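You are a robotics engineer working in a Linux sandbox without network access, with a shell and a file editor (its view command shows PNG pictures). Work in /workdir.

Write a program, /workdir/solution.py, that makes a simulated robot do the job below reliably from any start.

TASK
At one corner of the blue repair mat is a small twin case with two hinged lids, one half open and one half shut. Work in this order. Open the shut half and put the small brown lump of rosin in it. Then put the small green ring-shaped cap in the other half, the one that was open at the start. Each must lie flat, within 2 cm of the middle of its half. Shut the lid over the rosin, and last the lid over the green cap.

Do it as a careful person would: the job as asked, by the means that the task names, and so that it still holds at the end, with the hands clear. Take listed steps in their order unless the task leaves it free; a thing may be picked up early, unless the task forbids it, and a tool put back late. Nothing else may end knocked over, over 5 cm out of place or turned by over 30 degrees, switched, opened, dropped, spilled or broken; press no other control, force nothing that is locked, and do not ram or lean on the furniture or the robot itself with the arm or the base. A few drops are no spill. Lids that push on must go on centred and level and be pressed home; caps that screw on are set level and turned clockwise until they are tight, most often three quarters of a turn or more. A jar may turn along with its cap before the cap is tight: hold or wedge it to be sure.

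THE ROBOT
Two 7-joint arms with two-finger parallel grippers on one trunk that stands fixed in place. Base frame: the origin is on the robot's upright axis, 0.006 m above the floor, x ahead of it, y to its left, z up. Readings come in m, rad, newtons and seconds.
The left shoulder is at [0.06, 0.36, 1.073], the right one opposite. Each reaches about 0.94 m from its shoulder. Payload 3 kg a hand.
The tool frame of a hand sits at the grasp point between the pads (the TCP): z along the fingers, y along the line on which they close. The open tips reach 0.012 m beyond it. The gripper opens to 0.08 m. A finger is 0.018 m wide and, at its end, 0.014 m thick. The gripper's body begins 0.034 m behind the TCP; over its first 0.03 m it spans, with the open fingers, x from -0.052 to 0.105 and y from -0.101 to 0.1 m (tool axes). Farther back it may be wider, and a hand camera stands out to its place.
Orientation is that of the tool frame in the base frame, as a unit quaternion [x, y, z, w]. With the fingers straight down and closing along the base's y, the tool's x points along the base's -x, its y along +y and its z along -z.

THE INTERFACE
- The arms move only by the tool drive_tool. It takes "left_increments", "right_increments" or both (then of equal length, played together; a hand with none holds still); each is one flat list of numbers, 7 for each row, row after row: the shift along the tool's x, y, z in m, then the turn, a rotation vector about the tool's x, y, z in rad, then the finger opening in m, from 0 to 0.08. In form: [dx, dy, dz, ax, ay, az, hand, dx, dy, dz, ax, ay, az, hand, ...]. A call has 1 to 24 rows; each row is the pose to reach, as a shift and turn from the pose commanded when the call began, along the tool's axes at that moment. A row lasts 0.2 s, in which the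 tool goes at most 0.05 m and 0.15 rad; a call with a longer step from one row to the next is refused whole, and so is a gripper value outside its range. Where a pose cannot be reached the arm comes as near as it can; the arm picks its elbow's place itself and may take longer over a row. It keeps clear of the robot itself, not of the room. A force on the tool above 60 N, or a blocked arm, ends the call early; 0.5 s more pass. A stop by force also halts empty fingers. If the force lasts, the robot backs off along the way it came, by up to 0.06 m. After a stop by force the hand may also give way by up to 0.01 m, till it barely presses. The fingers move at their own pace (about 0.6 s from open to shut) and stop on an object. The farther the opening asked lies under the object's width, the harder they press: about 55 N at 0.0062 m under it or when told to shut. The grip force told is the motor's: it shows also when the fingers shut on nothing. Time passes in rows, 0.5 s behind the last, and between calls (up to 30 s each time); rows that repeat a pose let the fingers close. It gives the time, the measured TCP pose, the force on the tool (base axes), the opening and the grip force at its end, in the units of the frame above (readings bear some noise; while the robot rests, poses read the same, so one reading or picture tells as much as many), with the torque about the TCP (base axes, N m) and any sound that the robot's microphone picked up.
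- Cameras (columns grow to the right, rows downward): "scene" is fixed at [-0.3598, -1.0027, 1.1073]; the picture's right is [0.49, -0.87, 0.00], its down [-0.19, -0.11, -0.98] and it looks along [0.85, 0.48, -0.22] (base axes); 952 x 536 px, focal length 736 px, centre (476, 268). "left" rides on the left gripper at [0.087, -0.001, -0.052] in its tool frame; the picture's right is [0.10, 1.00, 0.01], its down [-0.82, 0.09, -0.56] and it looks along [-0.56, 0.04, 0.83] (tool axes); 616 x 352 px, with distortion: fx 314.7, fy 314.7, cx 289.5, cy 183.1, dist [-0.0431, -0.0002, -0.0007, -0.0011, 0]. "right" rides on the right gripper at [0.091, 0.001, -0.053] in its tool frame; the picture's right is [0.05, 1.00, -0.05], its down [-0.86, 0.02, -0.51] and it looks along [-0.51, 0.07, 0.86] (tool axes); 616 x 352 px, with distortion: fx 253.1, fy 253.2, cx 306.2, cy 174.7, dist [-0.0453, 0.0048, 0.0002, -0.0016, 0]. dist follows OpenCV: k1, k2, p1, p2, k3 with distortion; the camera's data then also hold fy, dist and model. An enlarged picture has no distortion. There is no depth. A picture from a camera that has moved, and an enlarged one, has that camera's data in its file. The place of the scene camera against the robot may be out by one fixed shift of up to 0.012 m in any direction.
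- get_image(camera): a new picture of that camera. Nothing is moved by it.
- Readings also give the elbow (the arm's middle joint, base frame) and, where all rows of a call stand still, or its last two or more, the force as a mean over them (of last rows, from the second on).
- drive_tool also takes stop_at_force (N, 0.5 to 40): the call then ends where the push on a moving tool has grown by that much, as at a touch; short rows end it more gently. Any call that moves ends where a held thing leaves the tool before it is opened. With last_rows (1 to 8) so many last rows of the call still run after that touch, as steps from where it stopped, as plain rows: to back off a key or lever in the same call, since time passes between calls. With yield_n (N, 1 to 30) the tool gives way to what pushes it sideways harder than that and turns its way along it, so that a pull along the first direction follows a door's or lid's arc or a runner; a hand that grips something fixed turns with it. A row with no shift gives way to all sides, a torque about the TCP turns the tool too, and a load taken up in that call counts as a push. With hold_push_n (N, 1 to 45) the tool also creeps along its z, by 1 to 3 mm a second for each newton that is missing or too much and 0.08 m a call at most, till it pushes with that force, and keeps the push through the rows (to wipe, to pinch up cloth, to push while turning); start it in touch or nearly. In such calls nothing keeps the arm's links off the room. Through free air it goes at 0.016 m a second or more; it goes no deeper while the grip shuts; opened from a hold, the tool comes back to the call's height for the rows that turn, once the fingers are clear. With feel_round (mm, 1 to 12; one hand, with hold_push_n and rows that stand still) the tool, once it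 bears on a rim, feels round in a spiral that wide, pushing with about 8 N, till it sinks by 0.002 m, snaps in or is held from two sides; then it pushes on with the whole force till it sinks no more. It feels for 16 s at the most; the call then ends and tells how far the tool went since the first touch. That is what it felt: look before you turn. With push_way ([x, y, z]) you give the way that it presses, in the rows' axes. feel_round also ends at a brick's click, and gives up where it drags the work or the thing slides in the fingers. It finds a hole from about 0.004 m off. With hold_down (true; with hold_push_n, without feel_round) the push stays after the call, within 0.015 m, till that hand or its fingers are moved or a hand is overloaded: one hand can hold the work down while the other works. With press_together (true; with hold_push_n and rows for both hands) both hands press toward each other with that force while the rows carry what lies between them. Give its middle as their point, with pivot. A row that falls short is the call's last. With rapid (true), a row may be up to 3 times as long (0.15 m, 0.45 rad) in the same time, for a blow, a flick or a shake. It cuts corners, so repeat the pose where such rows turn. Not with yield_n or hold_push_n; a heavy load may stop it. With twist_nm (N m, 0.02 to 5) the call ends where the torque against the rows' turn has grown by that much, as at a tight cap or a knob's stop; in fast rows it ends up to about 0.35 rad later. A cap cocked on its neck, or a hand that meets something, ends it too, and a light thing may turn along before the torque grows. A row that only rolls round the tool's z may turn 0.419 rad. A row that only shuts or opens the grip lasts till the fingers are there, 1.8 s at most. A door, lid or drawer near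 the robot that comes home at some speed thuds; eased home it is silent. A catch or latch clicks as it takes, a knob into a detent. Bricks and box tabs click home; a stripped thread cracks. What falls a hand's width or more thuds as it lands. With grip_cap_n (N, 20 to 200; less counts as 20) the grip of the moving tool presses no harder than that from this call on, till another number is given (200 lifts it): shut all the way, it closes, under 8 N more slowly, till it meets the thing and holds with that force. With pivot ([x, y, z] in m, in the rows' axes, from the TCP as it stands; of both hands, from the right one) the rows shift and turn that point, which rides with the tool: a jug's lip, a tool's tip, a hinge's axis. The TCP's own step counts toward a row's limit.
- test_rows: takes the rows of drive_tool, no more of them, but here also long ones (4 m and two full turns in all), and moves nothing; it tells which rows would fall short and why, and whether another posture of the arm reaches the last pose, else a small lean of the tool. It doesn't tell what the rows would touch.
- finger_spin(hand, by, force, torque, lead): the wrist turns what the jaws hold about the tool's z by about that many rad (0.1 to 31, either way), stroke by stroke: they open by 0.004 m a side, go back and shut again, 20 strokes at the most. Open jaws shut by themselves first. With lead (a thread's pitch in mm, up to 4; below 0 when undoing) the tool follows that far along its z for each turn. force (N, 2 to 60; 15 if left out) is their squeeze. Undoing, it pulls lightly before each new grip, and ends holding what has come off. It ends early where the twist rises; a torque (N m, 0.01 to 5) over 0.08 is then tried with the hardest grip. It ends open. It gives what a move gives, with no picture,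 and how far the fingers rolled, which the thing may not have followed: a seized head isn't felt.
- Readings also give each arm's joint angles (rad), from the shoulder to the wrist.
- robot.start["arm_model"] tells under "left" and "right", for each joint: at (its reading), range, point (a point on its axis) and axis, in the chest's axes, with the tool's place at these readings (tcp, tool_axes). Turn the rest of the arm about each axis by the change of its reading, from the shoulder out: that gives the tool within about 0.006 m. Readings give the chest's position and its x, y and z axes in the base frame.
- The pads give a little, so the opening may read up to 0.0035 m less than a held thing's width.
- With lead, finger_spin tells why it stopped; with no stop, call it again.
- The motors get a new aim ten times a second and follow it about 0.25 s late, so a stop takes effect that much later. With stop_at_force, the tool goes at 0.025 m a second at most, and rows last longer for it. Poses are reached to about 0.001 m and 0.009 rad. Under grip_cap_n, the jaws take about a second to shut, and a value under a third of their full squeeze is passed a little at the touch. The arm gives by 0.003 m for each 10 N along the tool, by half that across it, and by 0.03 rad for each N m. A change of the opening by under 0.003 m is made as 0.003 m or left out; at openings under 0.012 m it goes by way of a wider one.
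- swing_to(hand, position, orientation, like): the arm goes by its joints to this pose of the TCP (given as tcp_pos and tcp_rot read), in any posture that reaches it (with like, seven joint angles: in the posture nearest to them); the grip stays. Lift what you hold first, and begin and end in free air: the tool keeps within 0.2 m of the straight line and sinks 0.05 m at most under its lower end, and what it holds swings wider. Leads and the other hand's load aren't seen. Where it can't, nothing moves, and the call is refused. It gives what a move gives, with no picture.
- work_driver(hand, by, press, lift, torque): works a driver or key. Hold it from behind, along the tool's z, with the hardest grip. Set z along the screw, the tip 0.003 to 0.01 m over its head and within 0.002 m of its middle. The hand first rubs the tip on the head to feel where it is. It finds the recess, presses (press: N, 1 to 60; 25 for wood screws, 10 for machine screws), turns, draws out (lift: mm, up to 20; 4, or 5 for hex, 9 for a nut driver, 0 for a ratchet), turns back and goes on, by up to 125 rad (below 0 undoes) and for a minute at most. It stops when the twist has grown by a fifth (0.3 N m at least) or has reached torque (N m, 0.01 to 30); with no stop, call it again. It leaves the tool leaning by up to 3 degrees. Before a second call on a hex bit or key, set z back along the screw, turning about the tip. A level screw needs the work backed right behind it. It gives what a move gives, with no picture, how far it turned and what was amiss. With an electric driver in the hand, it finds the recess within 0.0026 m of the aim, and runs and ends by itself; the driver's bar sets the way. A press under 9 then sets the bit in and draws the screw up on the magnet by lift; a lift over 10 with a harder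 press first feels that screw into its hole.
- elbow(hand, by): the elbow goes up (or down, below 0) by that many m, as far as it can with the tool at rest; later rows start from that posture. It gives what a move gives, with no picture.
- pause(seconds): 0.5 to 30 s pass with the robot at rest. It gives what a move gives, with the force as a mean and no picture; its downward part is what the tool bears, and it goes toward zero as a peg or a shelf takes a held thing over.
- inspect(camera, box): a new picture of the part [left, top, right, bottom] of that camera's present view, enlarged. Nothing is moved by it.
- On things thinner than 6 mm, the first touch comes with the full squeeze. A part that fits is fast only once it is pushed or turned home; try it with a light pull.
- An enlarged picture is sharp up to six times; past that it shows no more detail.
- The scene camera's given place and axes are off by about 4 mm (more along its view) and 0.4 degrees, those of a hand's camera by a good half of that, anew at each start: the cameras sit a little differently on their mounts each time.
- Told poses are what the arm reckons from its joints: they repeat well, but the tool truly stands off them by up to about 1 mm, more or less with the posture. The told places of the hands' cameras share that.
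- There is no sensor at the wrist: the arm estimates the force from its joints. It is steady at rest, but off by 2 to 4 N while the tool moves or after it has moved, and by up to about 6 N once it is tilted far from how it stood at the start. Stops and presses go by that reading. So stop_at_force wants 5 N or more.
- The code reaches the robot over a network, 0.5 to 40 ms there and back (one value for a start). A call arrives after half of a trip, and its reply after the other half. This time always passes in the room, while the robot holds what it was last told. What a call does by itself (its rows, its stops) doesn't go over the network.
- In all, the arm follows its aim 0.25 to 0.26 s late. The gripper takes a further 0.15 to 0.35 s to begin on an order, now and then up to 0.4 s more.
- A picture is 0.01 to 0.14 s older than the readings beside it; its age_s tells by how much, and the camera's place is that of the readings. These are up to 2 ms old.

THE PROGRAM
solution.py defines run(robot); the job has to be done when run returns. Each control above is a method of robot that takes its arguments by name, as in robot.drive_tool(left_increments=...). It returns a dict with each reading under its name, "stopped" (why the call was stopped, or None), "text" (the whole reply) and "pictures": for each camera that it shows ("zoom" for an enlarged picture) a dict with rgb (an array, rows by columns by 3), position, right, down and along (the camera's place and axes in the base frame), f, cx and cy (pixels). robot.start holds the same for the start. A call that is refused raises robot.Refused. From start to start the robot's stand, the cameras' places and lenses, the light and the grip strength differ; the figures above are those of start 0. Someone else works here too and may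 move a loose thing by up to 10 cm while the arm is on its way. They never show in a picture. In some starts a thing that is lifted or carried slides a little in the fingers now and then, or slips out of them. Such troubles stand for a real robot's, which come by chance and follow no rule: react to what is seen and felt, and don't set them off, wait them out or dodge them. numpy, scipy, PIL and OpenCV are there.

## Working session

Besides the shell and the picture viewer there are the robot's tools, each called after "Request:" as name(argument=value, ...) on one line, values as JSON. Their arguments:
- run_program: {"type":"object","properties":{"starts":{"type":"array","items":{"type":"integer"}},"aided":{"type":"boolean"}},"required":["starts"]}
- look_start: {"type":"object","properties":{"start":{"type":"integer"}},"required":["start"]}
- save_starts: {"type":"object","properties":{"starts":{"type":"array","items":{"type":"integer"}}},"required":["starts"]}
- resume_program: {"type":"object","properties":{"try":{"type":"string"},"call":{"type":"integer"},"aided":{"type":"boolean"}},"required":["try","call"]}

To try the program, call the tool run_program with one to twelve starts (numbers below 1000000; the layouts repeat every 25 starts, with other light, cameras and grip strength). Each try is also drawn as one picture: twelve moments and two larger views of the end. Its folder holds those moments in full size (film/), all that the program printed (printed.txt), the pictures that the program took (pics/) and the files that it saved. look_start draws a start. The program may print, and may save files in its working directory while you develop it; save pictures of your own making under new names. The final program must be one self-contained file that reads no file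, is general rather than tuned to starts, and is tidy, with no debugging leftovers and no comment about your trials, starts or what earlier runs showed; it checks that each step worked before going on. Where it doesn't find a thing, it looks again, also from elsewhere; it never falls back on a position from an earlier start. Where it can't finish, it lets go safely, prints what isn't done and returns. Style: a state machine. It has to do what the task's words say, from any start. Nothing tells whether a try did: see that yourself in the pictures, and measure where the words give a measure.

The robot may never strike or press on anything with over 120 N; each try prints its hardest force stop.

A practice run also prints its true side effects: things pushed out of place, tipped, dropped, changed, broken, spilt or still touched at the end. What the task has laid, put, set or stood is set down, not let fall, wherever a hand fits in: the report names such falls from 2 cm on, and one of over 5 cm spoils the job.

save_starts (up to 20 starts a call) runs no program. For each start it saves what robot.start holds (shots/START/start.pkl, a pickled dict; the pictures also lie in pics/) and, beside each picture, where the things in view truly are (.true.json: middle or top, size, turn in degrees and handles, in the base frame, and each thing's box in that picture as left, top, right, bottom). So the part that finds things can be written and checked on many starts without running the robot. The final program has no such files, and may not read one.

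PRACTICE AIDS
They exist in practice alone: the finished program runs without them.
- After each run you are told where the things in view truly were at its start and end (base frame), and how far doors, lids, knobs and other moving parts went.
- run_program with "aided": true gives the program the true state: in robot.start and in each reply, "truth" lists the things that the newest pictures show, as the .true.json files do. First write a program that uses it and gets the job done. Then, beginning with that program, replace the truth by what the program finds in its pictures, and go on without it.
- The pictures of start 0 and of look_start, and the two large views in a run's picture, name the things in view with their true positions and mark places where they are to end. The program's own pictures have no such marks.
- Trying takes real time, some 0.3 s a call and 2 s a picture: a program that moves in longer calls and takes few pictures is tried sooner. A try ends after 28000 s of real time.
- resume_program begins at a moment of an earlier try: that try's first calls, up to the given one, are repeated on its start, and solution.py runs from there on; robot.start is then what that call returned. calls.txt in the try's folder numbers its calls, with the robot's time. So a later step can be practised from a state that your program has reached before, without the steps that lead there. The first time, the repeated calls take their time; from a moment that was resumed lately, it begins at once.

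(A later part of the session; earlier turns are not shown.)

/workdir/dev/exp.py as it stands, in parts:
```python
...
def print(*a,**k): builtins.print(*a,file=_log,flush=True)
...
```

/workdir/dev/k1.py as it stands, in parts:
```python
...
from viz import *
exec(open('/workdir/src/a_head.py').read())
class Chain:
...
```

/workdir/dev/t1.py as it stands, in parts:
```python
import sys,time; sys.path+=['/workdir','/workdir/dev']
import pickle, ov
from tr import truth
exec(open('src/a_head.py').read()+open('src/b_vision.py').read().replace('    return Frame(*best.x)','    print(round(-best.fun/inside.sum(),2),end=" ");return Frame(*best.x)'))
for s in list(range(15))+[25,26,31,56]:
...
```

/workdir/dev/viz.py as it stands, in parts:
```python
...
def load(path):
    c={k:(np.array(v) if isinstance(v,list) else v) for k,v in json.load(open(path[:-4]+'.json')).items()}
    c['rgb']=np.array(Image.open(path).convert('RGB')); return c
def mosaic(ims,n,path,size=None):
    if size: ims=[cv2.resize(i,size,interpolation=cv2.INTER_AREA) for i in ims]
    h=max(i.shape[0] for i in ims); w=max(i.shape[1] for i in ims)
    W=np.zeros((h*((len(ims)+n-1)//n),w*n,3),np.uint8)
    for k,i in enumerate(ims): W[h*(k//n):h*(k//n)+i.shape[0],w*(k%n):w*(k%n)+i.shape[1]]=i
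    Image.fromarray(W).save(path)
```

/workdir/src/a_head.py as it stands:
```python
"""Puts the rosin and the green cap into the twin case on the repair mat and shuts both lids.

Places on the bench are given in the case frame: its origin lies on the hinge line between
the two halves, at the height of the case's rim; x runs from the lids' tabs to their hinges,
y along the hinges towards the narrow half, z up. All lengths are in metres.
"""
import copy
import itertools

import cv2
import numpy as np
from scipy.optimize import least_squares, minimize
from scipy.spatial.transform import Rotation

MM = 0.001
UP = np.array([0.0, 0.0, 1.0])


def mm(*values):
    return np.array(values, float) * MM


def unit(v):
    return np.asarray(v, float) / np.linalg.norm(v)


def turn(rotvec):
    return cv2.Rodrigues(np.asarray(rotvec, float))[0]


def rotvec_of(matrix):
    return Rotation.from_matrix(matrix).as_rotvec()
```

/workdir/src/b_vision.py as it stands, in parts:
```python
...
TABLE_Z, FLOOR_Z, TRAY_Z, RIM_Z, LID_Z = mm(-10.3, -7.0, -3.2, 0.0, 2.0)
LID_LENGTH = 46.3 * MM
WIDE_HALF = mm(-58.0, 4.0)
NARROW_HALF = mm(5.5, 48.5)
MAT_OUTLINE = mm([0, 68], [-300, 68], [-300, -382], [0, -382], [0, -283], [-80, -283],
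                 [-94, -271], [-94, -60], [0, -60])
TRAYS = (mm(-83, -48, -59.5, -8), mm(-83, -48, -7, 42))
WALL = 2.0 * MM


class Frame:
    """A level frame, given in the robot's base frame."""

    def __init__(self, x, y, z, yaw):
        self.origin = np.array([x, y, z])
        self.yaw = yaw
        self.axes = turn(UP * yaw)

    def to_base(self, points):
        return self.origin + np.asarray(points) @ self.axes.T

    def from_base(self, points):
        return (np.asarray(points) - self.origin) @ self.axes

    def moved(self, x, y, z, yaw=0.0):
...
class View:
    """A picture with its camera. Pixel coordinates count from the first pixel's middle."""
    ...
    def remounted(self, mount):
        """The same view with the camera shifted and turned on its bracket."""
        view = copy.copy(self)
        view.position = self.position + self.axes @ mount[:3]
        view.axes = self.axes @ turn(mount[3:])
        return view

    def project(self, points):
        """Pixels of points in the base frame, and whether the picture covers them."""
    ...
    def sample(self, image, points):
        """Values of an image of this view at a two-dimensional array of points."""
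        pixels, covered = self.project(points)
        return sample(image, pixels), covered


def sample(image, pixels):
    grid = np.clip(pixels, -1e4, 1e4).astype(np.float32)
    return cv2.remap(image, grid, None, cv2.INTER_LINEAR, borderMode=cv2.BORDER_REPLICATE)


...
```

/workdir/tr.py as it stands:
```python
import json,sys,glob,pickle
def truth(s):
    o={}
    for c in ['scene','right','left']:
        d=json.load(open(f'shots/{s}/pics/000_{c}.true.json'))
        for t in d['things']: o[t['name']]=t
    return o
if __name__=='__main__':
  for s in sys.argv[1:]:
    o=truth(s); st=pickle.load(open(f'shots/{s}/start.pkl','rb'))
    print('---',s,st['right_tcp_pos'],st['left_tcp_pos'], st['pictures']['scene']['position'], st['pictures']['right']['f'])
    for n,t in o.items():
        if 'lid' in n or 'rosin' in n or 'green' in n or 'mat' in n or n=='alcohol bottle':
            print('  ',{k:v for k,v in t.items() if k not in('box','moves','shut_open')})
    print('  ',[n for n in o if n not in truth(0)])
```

```bash
cd /workdir; cat > src/c_fit.py <<'E'

def edge(start, end, z):
    """Rows of point and normal along an edge that has a bright top face on its left."""
    start, end = np.append(start, z), np.append(end, z)
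    length = np.linalg.norm(end - start)
    along = (end - start) / length
    points = start + np.arange(4 * MM, length - 3 * MM, 2.5 * MM)[:, None] * along
    return np.hstack([points, np.tile(np.cross(UP, along), (len(points), 1))])


def outline(x0, x1, y0, y1, z, hole=False):
    corners = [(x0, y0), (x1, y0), (x1, y1), (x0, y1)][::-1 if hole else 1]
    return np.vstack([edge(corners[i - 1], corners[i], z) for i in range(4)])


def rim(x0, x1, y0, y1, z):
    return np.vstack([outline(x0, x1, y0, y1, z), outline(x0 + WALL, x1 - WALL, y0 + WALL, y1 - WALL, z, True)])


def case_edges(shut_halves):
    """The edges of the case, of the trays before it and of the mat round it."""
    parts = [rim(*tray, TRAY_Z) for tray in TRAYS]
    for half in (WIDE, NARROW):
        if half in shut_halves:
            parts.append(outline(-LID_LENGTH, 0.0, half.right, half.left, LID_Z))
        else:
            parts.append(rim(-LID_LENGTH, 0.0, half.right, half.left, RIM_Z))
    nook = MAT_OUTLINE[-2]
    parts.append(edge(MAT_OUTLINE[0], MAT_OUTLINE[0] - mm(90, 0), FLOOR_Z))
    parts.append(edge(nook - mm(0, 40), nook, FLOOR_Z))
    return np.vstack(parts)


def edge_strength(view, pixels_per_mm):
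    """The picture's gradient of blue, levelled so that strong edges do not outvote weak ones."""
    blue = cv2.GaussianBlur(np.log(view.rgb[..., 1:].mean(-1, dtype=np.float32) + 10), (0, 0), 0.3 * pixels_per_mm)
    gradient = np.stack(np.gradient(blue)[::-1], -1) * pixels_per_mm
    return (gradient / (np.linalg.norm(gradient, axis=-1, keepdims=True) + 0.15)).astype(np.float32)


def edges_in_picture(view, frame, edges):
    """Pixels and normals of the edges in the picture, and which of them it covers."""
    points, normals = edges[:, :3], edges[:, 3:]
    pixels, covered = view.project(frame.to_base(points))
    along = view.project(frame.to_base(points + np.cross(normals, UP) * MM))[0] - pixels
    across = along[:, ::-1] * [1, -1]
    return pixels, across / np.linalg.norm(across, axis=1, keepdims=True), covered


def slide_edges(view, frame, edges, strength, scale, doubt):
    """The frame, within doubt of the given one, whose edges lie best on those of the picture."""
    reach = int(doubt * scale)
    padded = cv2.copyMakeBorder(strength, reach, reach + 1, reach, reach + 1, cv2.BORDER_CONSTANT)
    middle = frame.to_base(CASE_MIDDLE)
    ray = unit(middle - view.position)
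    best_score, best = -np.inf, frame
    for depth, yaw in itertools.product(np.arange(-doubt, doubt + MM, 2 * MM), (-0.015, 0.0, 0.015)):
        trial = Frame(*(frame.origin + ray * depth), frame.yaw + yaw)
        pixels, across, covered = edges_in_picture(view, trial, edges)
        score = np.zeros((2 * reach + 1, 2 * reach + 1), np.float32)
        for (column, row), (nx, ny) in zip(np.rint(pixels[covered]).astype(int), across[covered].tolist()):
            window = padded[row:row + 2 * reach + 1, column:column + 2 * reach + 1]
            score += window[..., 0] * nx + window[..., 1] * ny
        _, peak, _, place = cv2.minMaxLoc(score)
        if peak > best_score:
            distance = (middle + ray * depth - view.position) @ view.axes[:, 2]
            shift = view.axes[:, :2] @ ((np.array(place) - reach) * distance / view.focal)
            best_score, best = peak, Frame(*(trial.origin + shift), trial.yaw)
    return best


class EdgeMatch:
    """The places in one picture at which the edges of the case are seen."""

    def __init__(self, view, frame, edges, doubt):
        self.view = view
        scale = view.focal[0] / ((frame.to_base(CASE_MIDDLE) - view.position) @ view.axes[:, 2])
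        strength = edge_strength(view, scale * MM)
        frame = slide_edges(view, frame, edges, strength, scale, doubt)
        for window in mm(1.4, 0.9, 0.6):
            pixels, across, covered = edges_in_picture(view, frame, edges)
            offsets = np.linspace(-window, window, 41) * scale
            probes = pixels[:, None] + offsets[None, :, None] * across[:, None]
            profile = np.sum(sample(strength, probes) * across[:, None], -1)
            peak = profile.argmax(1)
            found = covered & (profile.max(1) > 0.25) & (peak > 0) & (peak < 40)
            self.points, self.across = edges[found, :3], across[found]
            self.pixels = probes[np.arange(len(peak)), peak][found]
            self.share = found.sum() / len(edges)
            if self.share < 0.1:
                break
            step = least_squares(lambda s, f=frame: self.errors(f.moved(*s), np.zeros(6)), np.zeros(4),
                                 loss="soft_l1", f_scale=0.5, x_scale=MM).x
            frame = frame.moved(*step)
        self.frame = frame

    def errors(self, frame, mount):
        pixels, _ = self.view.remounted(mount).project(frame.to_base(self.points))
        return np.sum((pixels - self.pixels) * self.across, 1)


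def fit_case(matches, height=None):
    """The case frame and the camera's offset on its bracket that explain several pictures."""
    frame = matches[0].frame
    spread = np.array([0.003, 0.003, 0.004, 0.005, 0.005, 0.005])

    def errors(x):
        moved = frame.moved(*x[:4])
        felt = 0.0 if height is None else (moved.origin[2] - height) / (0.01 * MM)
        seen = np.concatenate([match.errors(moved, x[4:]) for match in matches])
        return np.concatenate([seen / (1 + (seen / 0.5) ** 2) ** 0.25, 2 * x[4:] / spread, [felt]])

    x = least_squares(errors, np.zeros(10), x_scale=MM).x
    return frame.moved(*x[:4]), x[4:]

E
python3 - <<'E'
s=open('/workdir/src/b_vision.py').read()
s=s.replace('''WIDE_HALF = mm(-58.0, 4.0)
NARROW_HALF = mm(5.5, 48.5)
''','''CASE_MIDDLE = mm(-35, -5, 0)
''').replace('''WALL = 2.0 * MM
''','''WALL = 2.0 * MM


class Half(NamedTuple):
    """One half of the case, with the y of its two outer sides."""
    name: str
    right: float
    left: float

    @property
    def middle(self):
        return np.array([-LID_LENGTH / 2, (self.right + self.left) / 2, FLOOR_Z])


WIDE = Half("wide half", *mm(-58.0, 4.0))
NARROW = Half("narrow half", *mm(5.5, 48.5))
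''')
open('/workdir/src/b_vision.py','w').write(s)
s=open('/workdir/src/a_head.py').read()
open('/workdir/src/a_head.py','w').write(s.replace('import itertools\n','import itertools\nfrom typing import NamedTuple\n'))
E
cat > dev/t3.py <<'E'
import sys,time; sys.path+=['/workdir','/workdir/dev']
import pickle, ov, viz
exec(''.join(open('src/'+f).read() for f in ('a_head.py','b_vision.py','c_fit.py')))
np.set_printoptions(precision=2,suppress=True,linewidth=170)
O,F,log=pickle.load(open('runs/002_start1/log.pkl','rb'))
T=Frame(*O,rotvec_of(F)[2]); E=case_edges([WIDE]); M=[]
for tag,c,z,p,R in log:
    if tag in ('high','h2','h3','h4','h5','h6'):
        t=time.time(); m=EdgeMatch(View(z),T.moved(*mm(-6,4,8),0.008),E,0.016); M.append(m); print(tag,m.share,T.from_base(m.frame.origin)*1000,time.time()-t)
f,mount=fit_case(M); print(T.from_base(f.origin)*1000,f.yaw-T.yaw,mount*1000,[np.median(abs(m.errors(f,mount))).round(2) for m in M])
f,mount=fit_case(M,O[2]-0.0003); print(T.from_base(f.origin)*1000,f.yaw-T.yaw,mount*1000)
# refine every line of the model
key=lambda r:(round(r[3]),round(r[4]),round((r[0] if abs(r[3])>.5 else r[1])*1000,1),round(r[2]*1000,1))
keys=sorted({key(r) for r in E}); zs=sorted({k[3] for k in keys}); lut={tuple(r[:3]):key(r) for r in E}
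ids=[np.array([keys.index(lut[tuple(p)]) for p in m.points]) for m in M]; P0=[m.points.copy() for m in M]
K=np.array(keys); zi=np.array([zs.index(k[3]) for k in keys])
def err(x):
    d=np.c_[abs(K[:,:2])*x[10:10+len(K),None],x[10+len(K):][zi]]
    for m,i,p in zip(M,ids,P0): m.points=p+d[i]
    return np.concatenate([m.errors(f.moved(*x[:4]),mount+x[4:10]) for m in M]+[x[10:]*300,x[4:10]*100,[x[2]*1e5,x[10+len(K)+zs.index(0.0)]*1e5]])
x=least_squares(err,np.zeros(10+len(K)+len(zs)),loss='soft_l1',f_scale=.5,x_scale=MM).x
print([(k,round(k[2]+d*1000,1),int(sum((i==j).sum() for i in ids))) for j,(k,d) in enumerate(zip(K.tolist(),x[10:].tolist()))]); print(zs,x[10+len(K):]*1000)
ims=[]
for m in M:
    im=m.view.rgb.copy()
    for p in m.pixels: im[int(round(p[1]))%353,int(round(p[0]))%616]=(255,255,0)
    ims.append(im)
viz.mosaic(ims,3,'m1.png')
E
python3 dev/t3.py
```

```text
high 0.5214592274678111 [-2.24  0.11 -1.92] 0.33563804626464844
h2 0.5879828326180258 [-0.2  -0.7  -2.53] 0.3751640319824219
h3 0.47639484978540775 [ 0.03 -0.35  0.35] 0.4008333683013916
h4 0.41201716738197425 [-0.68  2.5   0.5 ] 0.4334542751312256
h5 0.4613733905579399 [-0.78 -1.05  1.08] 0.44081997871398926
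h6 0.5879828326180258 [-2.14  0.55  2.47] 0.5440421104431152
[ 0.22 -0.2   3.14] 0.0011381794097000686 [ 0.29  0.92 -0.11 -6.65 -2.05 10.2 ] [np.float64(1.23), np.float64(0.83), np.float64(0.78), np.float64(2.15), np.float64(1.6), np.float64(2.82)]
[ 0.22 -0.21 -0.3 ] 0.0011147801000316454 [ 0.47 -0.87  2.81 -6.63 -2.03 10.21]
[([-1.0, 0.0, -94.0, -7.0], -94.0, 0), ([-1.0, 0.0, -81.0, -3.2], -166.1, 123), ([-1.0, 0.0, -48.0, -3.2], -132.9, 100), ([-1.0, 0.0, -44.3, 0.0], -130.1, 65), ([-1.0, 0.0, 0.0, 0.0], -86.6, 72), ([-1.0, 0.0, 0.0, 2.0], -84.6, 52), ([0.0, -1.0, -57.5, -3.2], -60.3, 11), ([0.0, -1.0, -8.0, -3.2], -11.0, 51), ([0.0, -1.0, -5.0, -3.2], -8.0, 53), ([0.0, -1.0, 4.0, 2.0], 1.4, 74), ([0.0, -1.0, 7.5, 0.0], 4.9, 50), ([0.0, -1.0, 42.0, -3.2], 38.1, 5), ([0.0, -1.0, 48.5, 0.0], 45.0, 53), ([0.0, -1.0, 68.0, -7.0], 61.3, 44), ([0.0, 1.0, -59.5, -3.2], -62.5, 20), ([0.0, 1.0, -58.0, 2.0], -60.2, 32), ([0.0, 1.0, -10.0, -3.2], -12.2, 30), ([0.0, 1.0, -7.0, -3.2], -9.8, 65), ([0.0, 1.0, 5.5, 0.0], 2.9, 34), ([0.0, 1.0, 40.0, -3.2], 40.0, 0), ([0.0, 1.0, 46.5, 0.0], 42.8, 48), ([1.0, 0.0, -83.0, -3.2], -168.3, 131), ([1.0, 0.0, -50.0, -3.2], -134.8, 96), ([1.0, 0.0, -46.3, 0.0], -132.2, 70), ([1.0, 0.0, -46.3, 2.0], -131.1, 94), ([1.0, 0.0, -2.0, 0.0], -88.8, 47)]
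[np.float64(-7.0), np.float64(-3.2), np.float64(0.0), np.float64(2.0)] [ 3.18  0.11 -0.   -0.15]
```

View /workdir/m1.png

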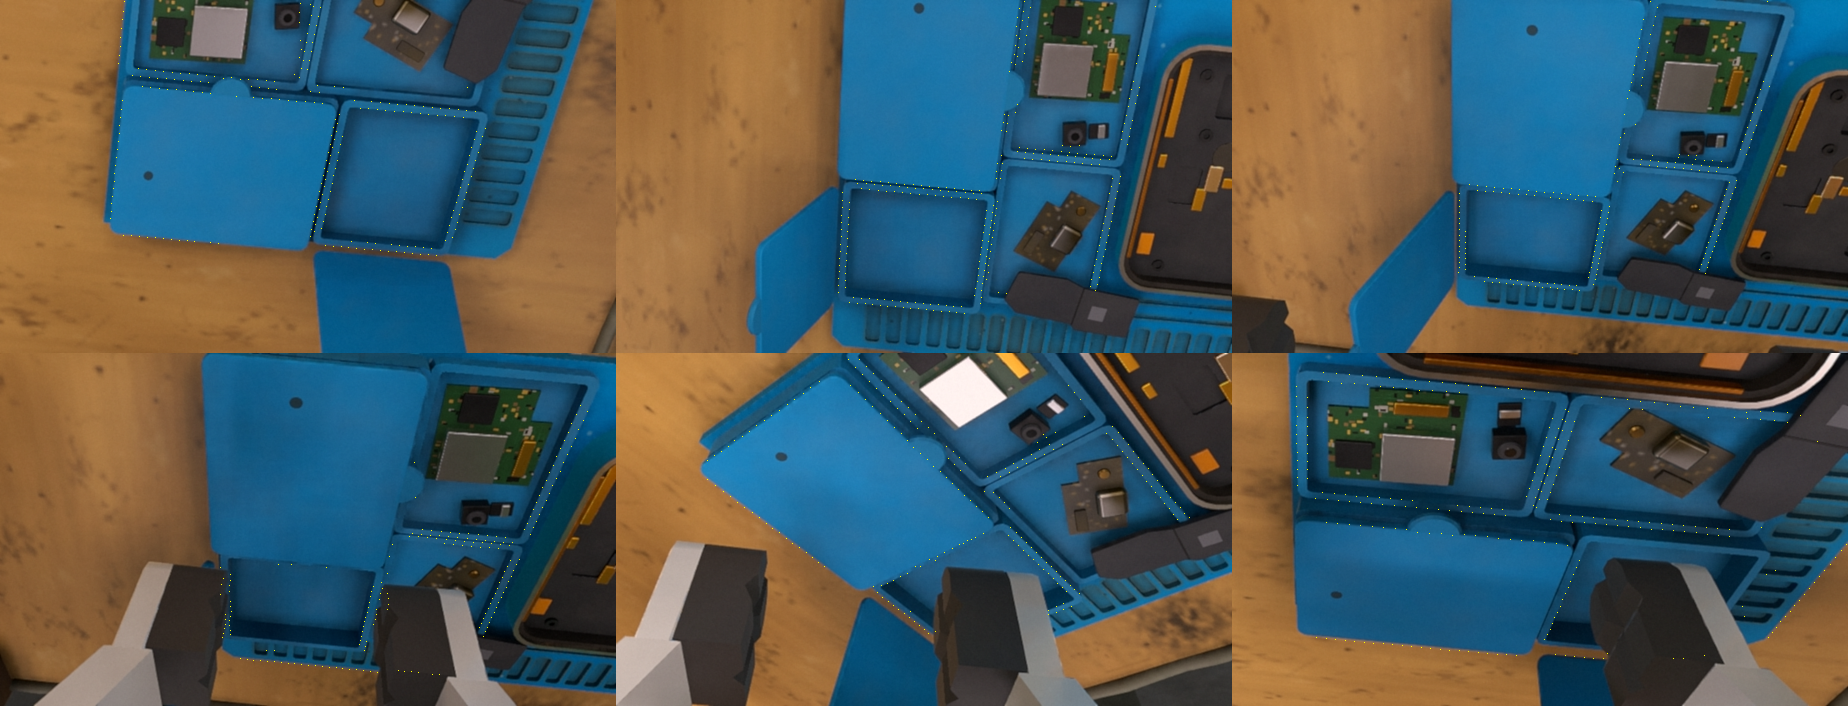

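```bash
cd /workdir; cat > src/d_arm.py <<'E'

# ---------------------------------------------------------------- planning

TIP = 12 * MM
FINGER_HALF_WIDTH = 9 * MM
FINGER_THICKNESS = 14 * MM
ROW_STEP, ROW_TURN, MAX_ROWS = 0.04, 0.13, 24
LEAST_ELBOW_BEND = 0.74
WANTED_ROOM, LEAST_ROOM = 20 * MM, 2 * MM

# Keep-out boxes round the mat in the case frame: low corner, high corner, room wanted.
SURROUNDINGS = np.array([
    mm(-310, 113, -800, 600, 135, 1500, 20),     # glass pane
    mm(-274, 78, -800, -222, 135, 1500, 20),     # near post
    mm(138, 66, -10, 190, 135, 1500, 20),        # far post
    mm(-225, 66, -10, -127, 120, 160, 15),       # bottle
    mm(-205, 70, -10, -145, 120, 185, 20),       # its cap
    mm(-90, -800, -10, 300, -305, 125, 20),      # laptop and flux bottle
    mm(110, -800, -10, 330, -340, 340, 20),      # laptop screen
    mm(-310, -1200, -800, 600, 135, 4, 8),       # bench with the flat things on it
])


class Trouble(Exception):
    """A step cannot be done."""


class Pose(NamedTuple):
    position: np.ndarray
    axes: np.ndarray

    def raised(self, height):
        return Pose(self.position + UP * height, self.axes)

    def turned_about(self, point, rotvec):
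        rotation = turn(rotvec)
        return Pose(point + rotation @ (self.position - point), rotation @ self.axes)


def attitude(yaw, ahead=0.0, aside=0.0):
    """Tool axes with the fingers down, turned by yaw, then pointed along x and y (degrees)."""
    return turn(np.radians([aside, -ahead, 0.0])) @ turn(UP * np.radians(yaw)) @ np.diag([-1.0, 1.0, -1.0])


def between(start, end, step=ROW_STEP, angle=ROW_TURN):
    """Evenly spaced poses after start, up to end."""
    shift, spin = end.position - start.position, rotvec_of(start.axes.T @ end.axes)
    count = int(max(1, np.ceil(np.linalg.norm(shift) / step), np.ceil(np.linalg.norm(spin) / angle)))
    return [Pose(start.position + shift * k, start.axes @ turn(spin * k)) for k in np.arange(1, count + 1) / count]


def through(start, poses, step=ROW_STEP, angle=ROW_TURN):
    return [pose for a, b in zip([start, *poses], poses) for pose in between(a, b, step, angle)]


def lid_point(radius, degrees, y, above=0.0):
    """A point on a lid that stands open by so many degrees, in the case frame."""
    return turn([0.0, np.radians(degrees), 0.0]) @ np.array([-radius, y, above])


def lid_boxes(half, degrees):
    """Keep-out lines along an open lid's upper edge and tab."""
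    middle = half.middle[1]
    lines = [(LID_LENGTH, half.right, half.left), (LID_LENGTH + 4.5 * MM, middle - 3 * MM, middle + 3 * MM)]
    return np.array([[*lid_point(radius, degrees, y0), *lid_point(radius, degrees, y1), 4 * MM]
                     for radius, y0, y1 in lines])


def hand_balls(inward, camera_position, camera_along):
    """Balls (x, y, z, radius) in the tool frame that fill the hand behind the fingers."""
    balls = [(x, y, -40, 6) for x in (-13, -4, 4, 13) for y in np.linspace(-96, 96, 31)]
    balls += [(x, y, z, 20) for x, z in ((-6, -62), (6, -62), (-12, -84), (12, -84)) for y in np.linspace(-84, 84, 7)]
    balls += [(-40, y, z, 14) for y in (-8, 8) for z in (-62, -84)]
    balls += [(0, 0, z, 50) for z in (-135, -175, -215, -250)]
    balls += [(-42, -42 * inward, -128, 32), (0, 92 * inward, -105, 15), (58, 0, -84, 14)]
    return np.vstack([np.array(balls) * MM, [*(camera_position - 14 * MM * camera_along), 22 * MM]])


class Chain:
    """Kinematics and bulk of one arm."""

    def __init__(self, start, side, eye):
        model = start["arm_model"][side]
        chest, axes = np.array(start["chest position"]), np.array(start["chest axes"])
        self.zero = np.array(model["at"])
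        self.low, self.high = np.array(model["range"]).T + [[0.06], [-0.06]]
        self.low[3] = LEAST_ELBOW_BEND
        self.points = chest + np.array(model["point"]) @ axes
        self.axes = np.array([unit(axis) for axis in np.array(model["axis"]) @ axes])
        self.tool = Pose(chest + np.array(model["tcp"]) @ axes,
                         Rotation.from_matrix((np.array(model["tool_axes"]) @ axes).T).as_matrix())
        self.inward = 1 if side == "right" else -1
        self.hand = hand_balls(self.inward, eye.position, eye.axes[:, 2])

    def place(self, joints):
        """The tool's pose, and a point and the direction of each joint's axis."""
        rotation, shift = np.eye(3), np.zeros(3)
        points, axes = np.empty((7, 3)), np.empty((7, 3))
        for i, angle in enumerate(joints - self.zero):
            points[i], axes[i] = rotation @ self.points[i] + shift, rotation @ self.axes[i]
            rotation = rotation @ turn(self.axes[i] * angle)
            shift = points[i] - rotation @ self.points[i]
        return Pose(rotation @ self.tool.position + shift, rotation @ self.tool.axes), points, axes

    def follow(self, joints, goal):
        """The nearest joint angles that give a nearby pose; None where it is out of reach."""
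        for _ in range(6):
            pose, points, axes = self.place(joints)
            error = np.append(goal.position - pose.position, cv2.Rodrigues(goal.axes @ pose.axes.T)[0])
            if np.abs(error).max() < 3e-4:
                return joints if np.all((joints > self.low) & (joints < self.high)) else None
            jacobian = np.hstack([np.cross(axes, pose.position - points), axes]).T
            joints = joints + jacobian.T @ np.linalg.solve(jacobian @ jacobian.T + 1e-6 * np.eye(6), error)
        return None

    def balls(self, joints):
        pose, points, axes = self.place(joints)
        shoulder, elbow, wrist = points[0], points[3], points[4]
        upper, bulge = unit(points[2] - shoulder), axes[5] * self.inward
        back = axes[4] * np.sign(axes[4] @ (elbow - wrist))
        arm = [(shoulder + upper * d, 0.065) for d in (0.1, 0.18, 0.26)]
        arm += [(elbow + axes[3] * d, 0.068) for d in (-0.045, 0.045)]
        arm += [(wrist + back * d + bulge * b, radius) for d, b, radius in (
            (0, 0, 0.058), (0, 0.08, 0.058), (0.06, 0.085, 0.045), (0.12, 0.075, 0.04),
            (0.18, 0.04, 0.058), (0.24, 0, 0.062), (0.31, 0, 0.062))]
        hand = np.column_stack([pose.position + self.hand[:, :3] @ pose.axes.T, self.hand[:, 3]])
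        return np.vstack([[[*centre, radius] for centre, radius in arm], hand])


def room_left(balls, frame, boxes):
    """For each box, its distance from the nearest ball."""
    centres = frame.from_base(balls[:, :3])[:, None]
    outside = np.maximum(np.maximum(boxes[:, :3] - centres, centres - boxes[:, 3:6]), 0.0)
    return np.min(np.linalg.norm(outside, axis=2) - balls[:, 3:], axis=0)


# ---------------------------------------------------------------- moving

class Arm:
    """One arm: its newest readings, the pose and opening it was last told, and its moves."""

    def __init__(self, robot, side):
        self.robot, self.side = robot, side
        self.read(robot.start)
        self.aim, self.opening = self.pose, self.width
        self.start_view = View(robot.start["pictures"][side])
        self.eye = Pose((self.start_view.position - self.pose.position) @ self.pose.axes,
                        self.pose.axes.T @ self.start_view.axes)
        self.chain = Chain(robot.start, side, self.eye)

    def read(self, reply):
        side = self.side
        self.pose = Pose(np.array(reply[side + "_tcp_pos"]), Rotation.from_quat(reply[side + "_tcp_rot"]).as_matrix())
        self.joints = np.array(reply[side + "_joint angles"])
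        self.force = np.array(reply[side + "_ft_force"])
        self.torque = np.array(reply[side + "_ft_torque"])
        self.width = reply[side + "_gripper_width"]
        self.clicked = "click" in reply["text"]

    def play(self, poses, opening=None, **options):
        """Drives through the poses, one a row. Returns why it stopped early, or None."""
        if opening is not None:
            self.opening = opening
        for first in range(0, len(poses), MAX_ROWS):
            part, (origin, axes) = poses[first:first + MAX_ROWS], self.aim
            rows = [[*((pose.position - origin) @ axes), *rotvec_of(axes.T @ pose.axes), np.clip(self.opening, 0, 0.08)]
                    for pose in part]
            reply = self.robot.drive_tool(**{self.side + "_increments": np.ravel(rows).tolist()}, **options)
            self.read(reply)
            if reply["stopped"]:
                self.aim = self.pose
                return reply["stopped"]
            self.aim = part[-1]
        return None

    def move(self, *poses, step=ROW_STEP, angle=ROW_TURN, rest=0, **options):
        rows = through(self.aim, poses, step, angle)
        return self.play(rows + rows[-1:] * rest, **options)

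    def travel(self, *poses, **options):
        """A move that begins in free air, where the arm stands as it was told."""
        self.aim = self.pose
        return self.move(*poses, **options)

    def set_fingers(self, opening, **options):
        return self.play([self.aim], opening, **options)

    def look(self, points=None):
        """A picture from the hand's camera, enlarged to the part that holds the given points."""
        if points is None:
            return View(self.robot.get_image(camera=self.side)["pictures"][self.side])
        view = copy.copy(self.start_view)
        view.position = self.pose.position + self.pose.axes @ self.eye.position
        view.axes = self.pose.axes @ self.eye.axes
        pixels = np.clip(view.project(points)[0], 0, view.size)
        size = view.size * np.clip(np.max(np.ptp(pixels, axis=0) / view.size), 1 / 6, 0.95)
        corner = np.clip((pixels.min(0) + pixels.max(0) - size) / 2, 0, view.size - size)
        box = [int(value) for value in (*corner, *(corner + size))]
        return View(self.robot.inspect(camera=self.side, box=box)["pictures"]["zoom"])

    def crowding(self, poses, frame, boxes, joints=None):
        """How far a path eats into the room wanted round the boxes; infinite if it cannot be driven."""
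        joints = self.joints if joints is None else joints
        start = self.chain.place(joints)[0]
        at_start = room_left(self.chain.balls(joints), frame, boxes)
        least, wanted = np.minimum(LEAST_ROOM, at_start - MM), np.minimum(boxes[:, 6], at_start)
        worst = 0.0
        for pose in through(start, poses, 0.03, 0.2):
            joints = self.chain.follow(joints, pose)
            if joints is None:
                return np.inf
            room = room_left(self.chain.balls(joints), frame, boxes)
            if np.any(room < least):
                return np.inf
            wanted = np.clip(room, wanted, boxes[:, 6])
            worst = max(worst, np.max(wanted - room))
        return worst

E
cat > dev/p1.py <<'E'
import sys,time; sys.path+=['/workdir','/workdir/dev']
import pickle, ov, viz, types
from tr import truth
exec(''.join(open('src/'+f).read() for f in ('a_head.py','b_vision.py','c_fit.py','d_arm.py')))
np.set_printoptions(precision=2,suppress=True,linewidth=170)
def low(A,w): return -TIP*A[2,2]+FINGER_HALF_WIDTH*abs(A[2,0])+(w/2+FINGER_THICKNESS)*abs(A[2,1])
for s in range(15):
    T=truth(s); O,F=ov.frame(T); fr=Frame(*O,rotvec_of(F)[2]); st=pickle.load(open(f'shots/{s}/start.pkl','rb'))
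    P=lambda p,A:Pose(fr.to_base(p),F@A)
    for side in ('left','right'):
        a=Arm(types.SimpleNamespace(start=st),side)
        home=P(mm(-110,-90,70),attitude(0))
        if a.crowding([P(mm(-150,-120,280),attitude(0)),home],fr,SURROUNDINGS)==np.inf: continue
        q=a.joints
        for p in through(a.pose,[home]): q=a.chain.follow(q,p)
        B=np.vstack([SURROUNDINGS,lid_boxes(NARROW,T['left screw box lid']['now'])])
        pry=[(ah,round(a.crowding([P(mm(-40,-27,30),attitude(0,ah,3.5)),P(mm(-40,-27,10),attitude(0,ah,3.5))],fr,B,q)*1000,1)) for ah in (0,3,6,9,12,15,20)]
        pry=[p for p in pry if p[1]<99][:2]
        if not pry: continue
        B=np.vstack([B,lid_boxes(WIDE,108)]); C=[]
        for yaw,ah,sd,ex,y in itertools.product(range(0,136,15),range(0,25,4),range(0,29,4),(0,3,6),(20,26)):
            A=attitude(yaw,ah,sd); z=low(A,0.015)+ex*MM; drop=z+(TIP-2*MM)*A[2,2]+5*MM
            C.append((drop*1000+0.1*np.hypot(ah,sd),drop,yaw,ah,sd,ex,y,A,z))
        C.sort(key=lambda c:c[0]); best=(99,); t=time.time()
        for c in C:
            if c[0]>best[0]: break
            g=P([-0.026,c[6]*MM,c[-1]],c[-2]); k=a.crowding([g.raised(0.02),g],fr,B,q)*1000
            if c[0]+0.3*k<best[0]: best=(c[0]+0.3*k,round(k,1),round(c[1]*1000,1),*c[2:7])
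        print(s,side,np.array(pry).tolist(),np.array(best),round(time.time()-t,1))
E
python3 dev/p1.py
```

```text
0 right [[0.0, 0.0], [3.0, 0.0]] [10.23  1.8   9.1  90.    4.    4.    0.   20.  ] 0.7
1 right [[0.0, 0.0], [3.0, 0.0]] [10.23  1.8   9.1  90.    4.    4.    0.   20.  ] 0.7
2 right [[0.0, 0.0], [3.0, 0.0]] [10.23  1.8   9.1  90.    4.    4.    0.   20.  ] 0.7
3 right [[0.0, 0.0], [3.0, 0.0]] [ 10.23   1.3    9.3  105.     4.     4.     0.    20.  ] 0.7
4 left [[0.0, 0.0], [3.0, 0.0]] [10.94  1.1   9.7  90.    4.    8.    0.   20.  ] 0.9
5 right [[0.0, 0.0], [3.0, 0.0]] [10.23  1.8   9.1  90.    4.    4.    0.   20.  ] 0.7
6 right [[9.0, 0.0], [12.0, 0.0]] [17.44  0.   14.8  90.   12.   24.    0.   20.  ] 5.3
7 right [[0.0, 0.0], [3.0, 0.0]] [11.57  0.   10.3  90.    4.   12.    0.   20.  ] 1.0
8 left [[0.0, 0.0], [3.0, 0.0]] [  9.83   0.     9.3  120.     4.     4.     0.    20.  ] 0.4
9 right [[0.0, 0.0], [3.0, 0.0]] [10.89  0.9   9.7  90.    4.    8.    0.   20.  ] 0.8
10 right [[0.0, 0.0], [3.0, 0.0]] [12.32  0.   11.2  90.    8.    8.    0.   20.  ] 1.5
11 right [[0.0, 0.0], [3.0, 0.0]] [10.23  1.8   9.1  90.    4.    4.    0.   20.  ] 0.7
12 right [[0.0, 0.0], [3.0, 0.0]] [11.57  0.   10.3  90.    4.   12.    0.   20.  ] 1.2
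13 right [[0.0, 0.0], [3.0, 0.0]] [10.4  2.4  9.1 90.   4.   4.   0.  20. ] 0.8
14 right [[0.0, 0.0], [3.0, 0.0]] [10.23  1.8   9.1  90.    4.    4.    0.   20.  ] 0.7
```

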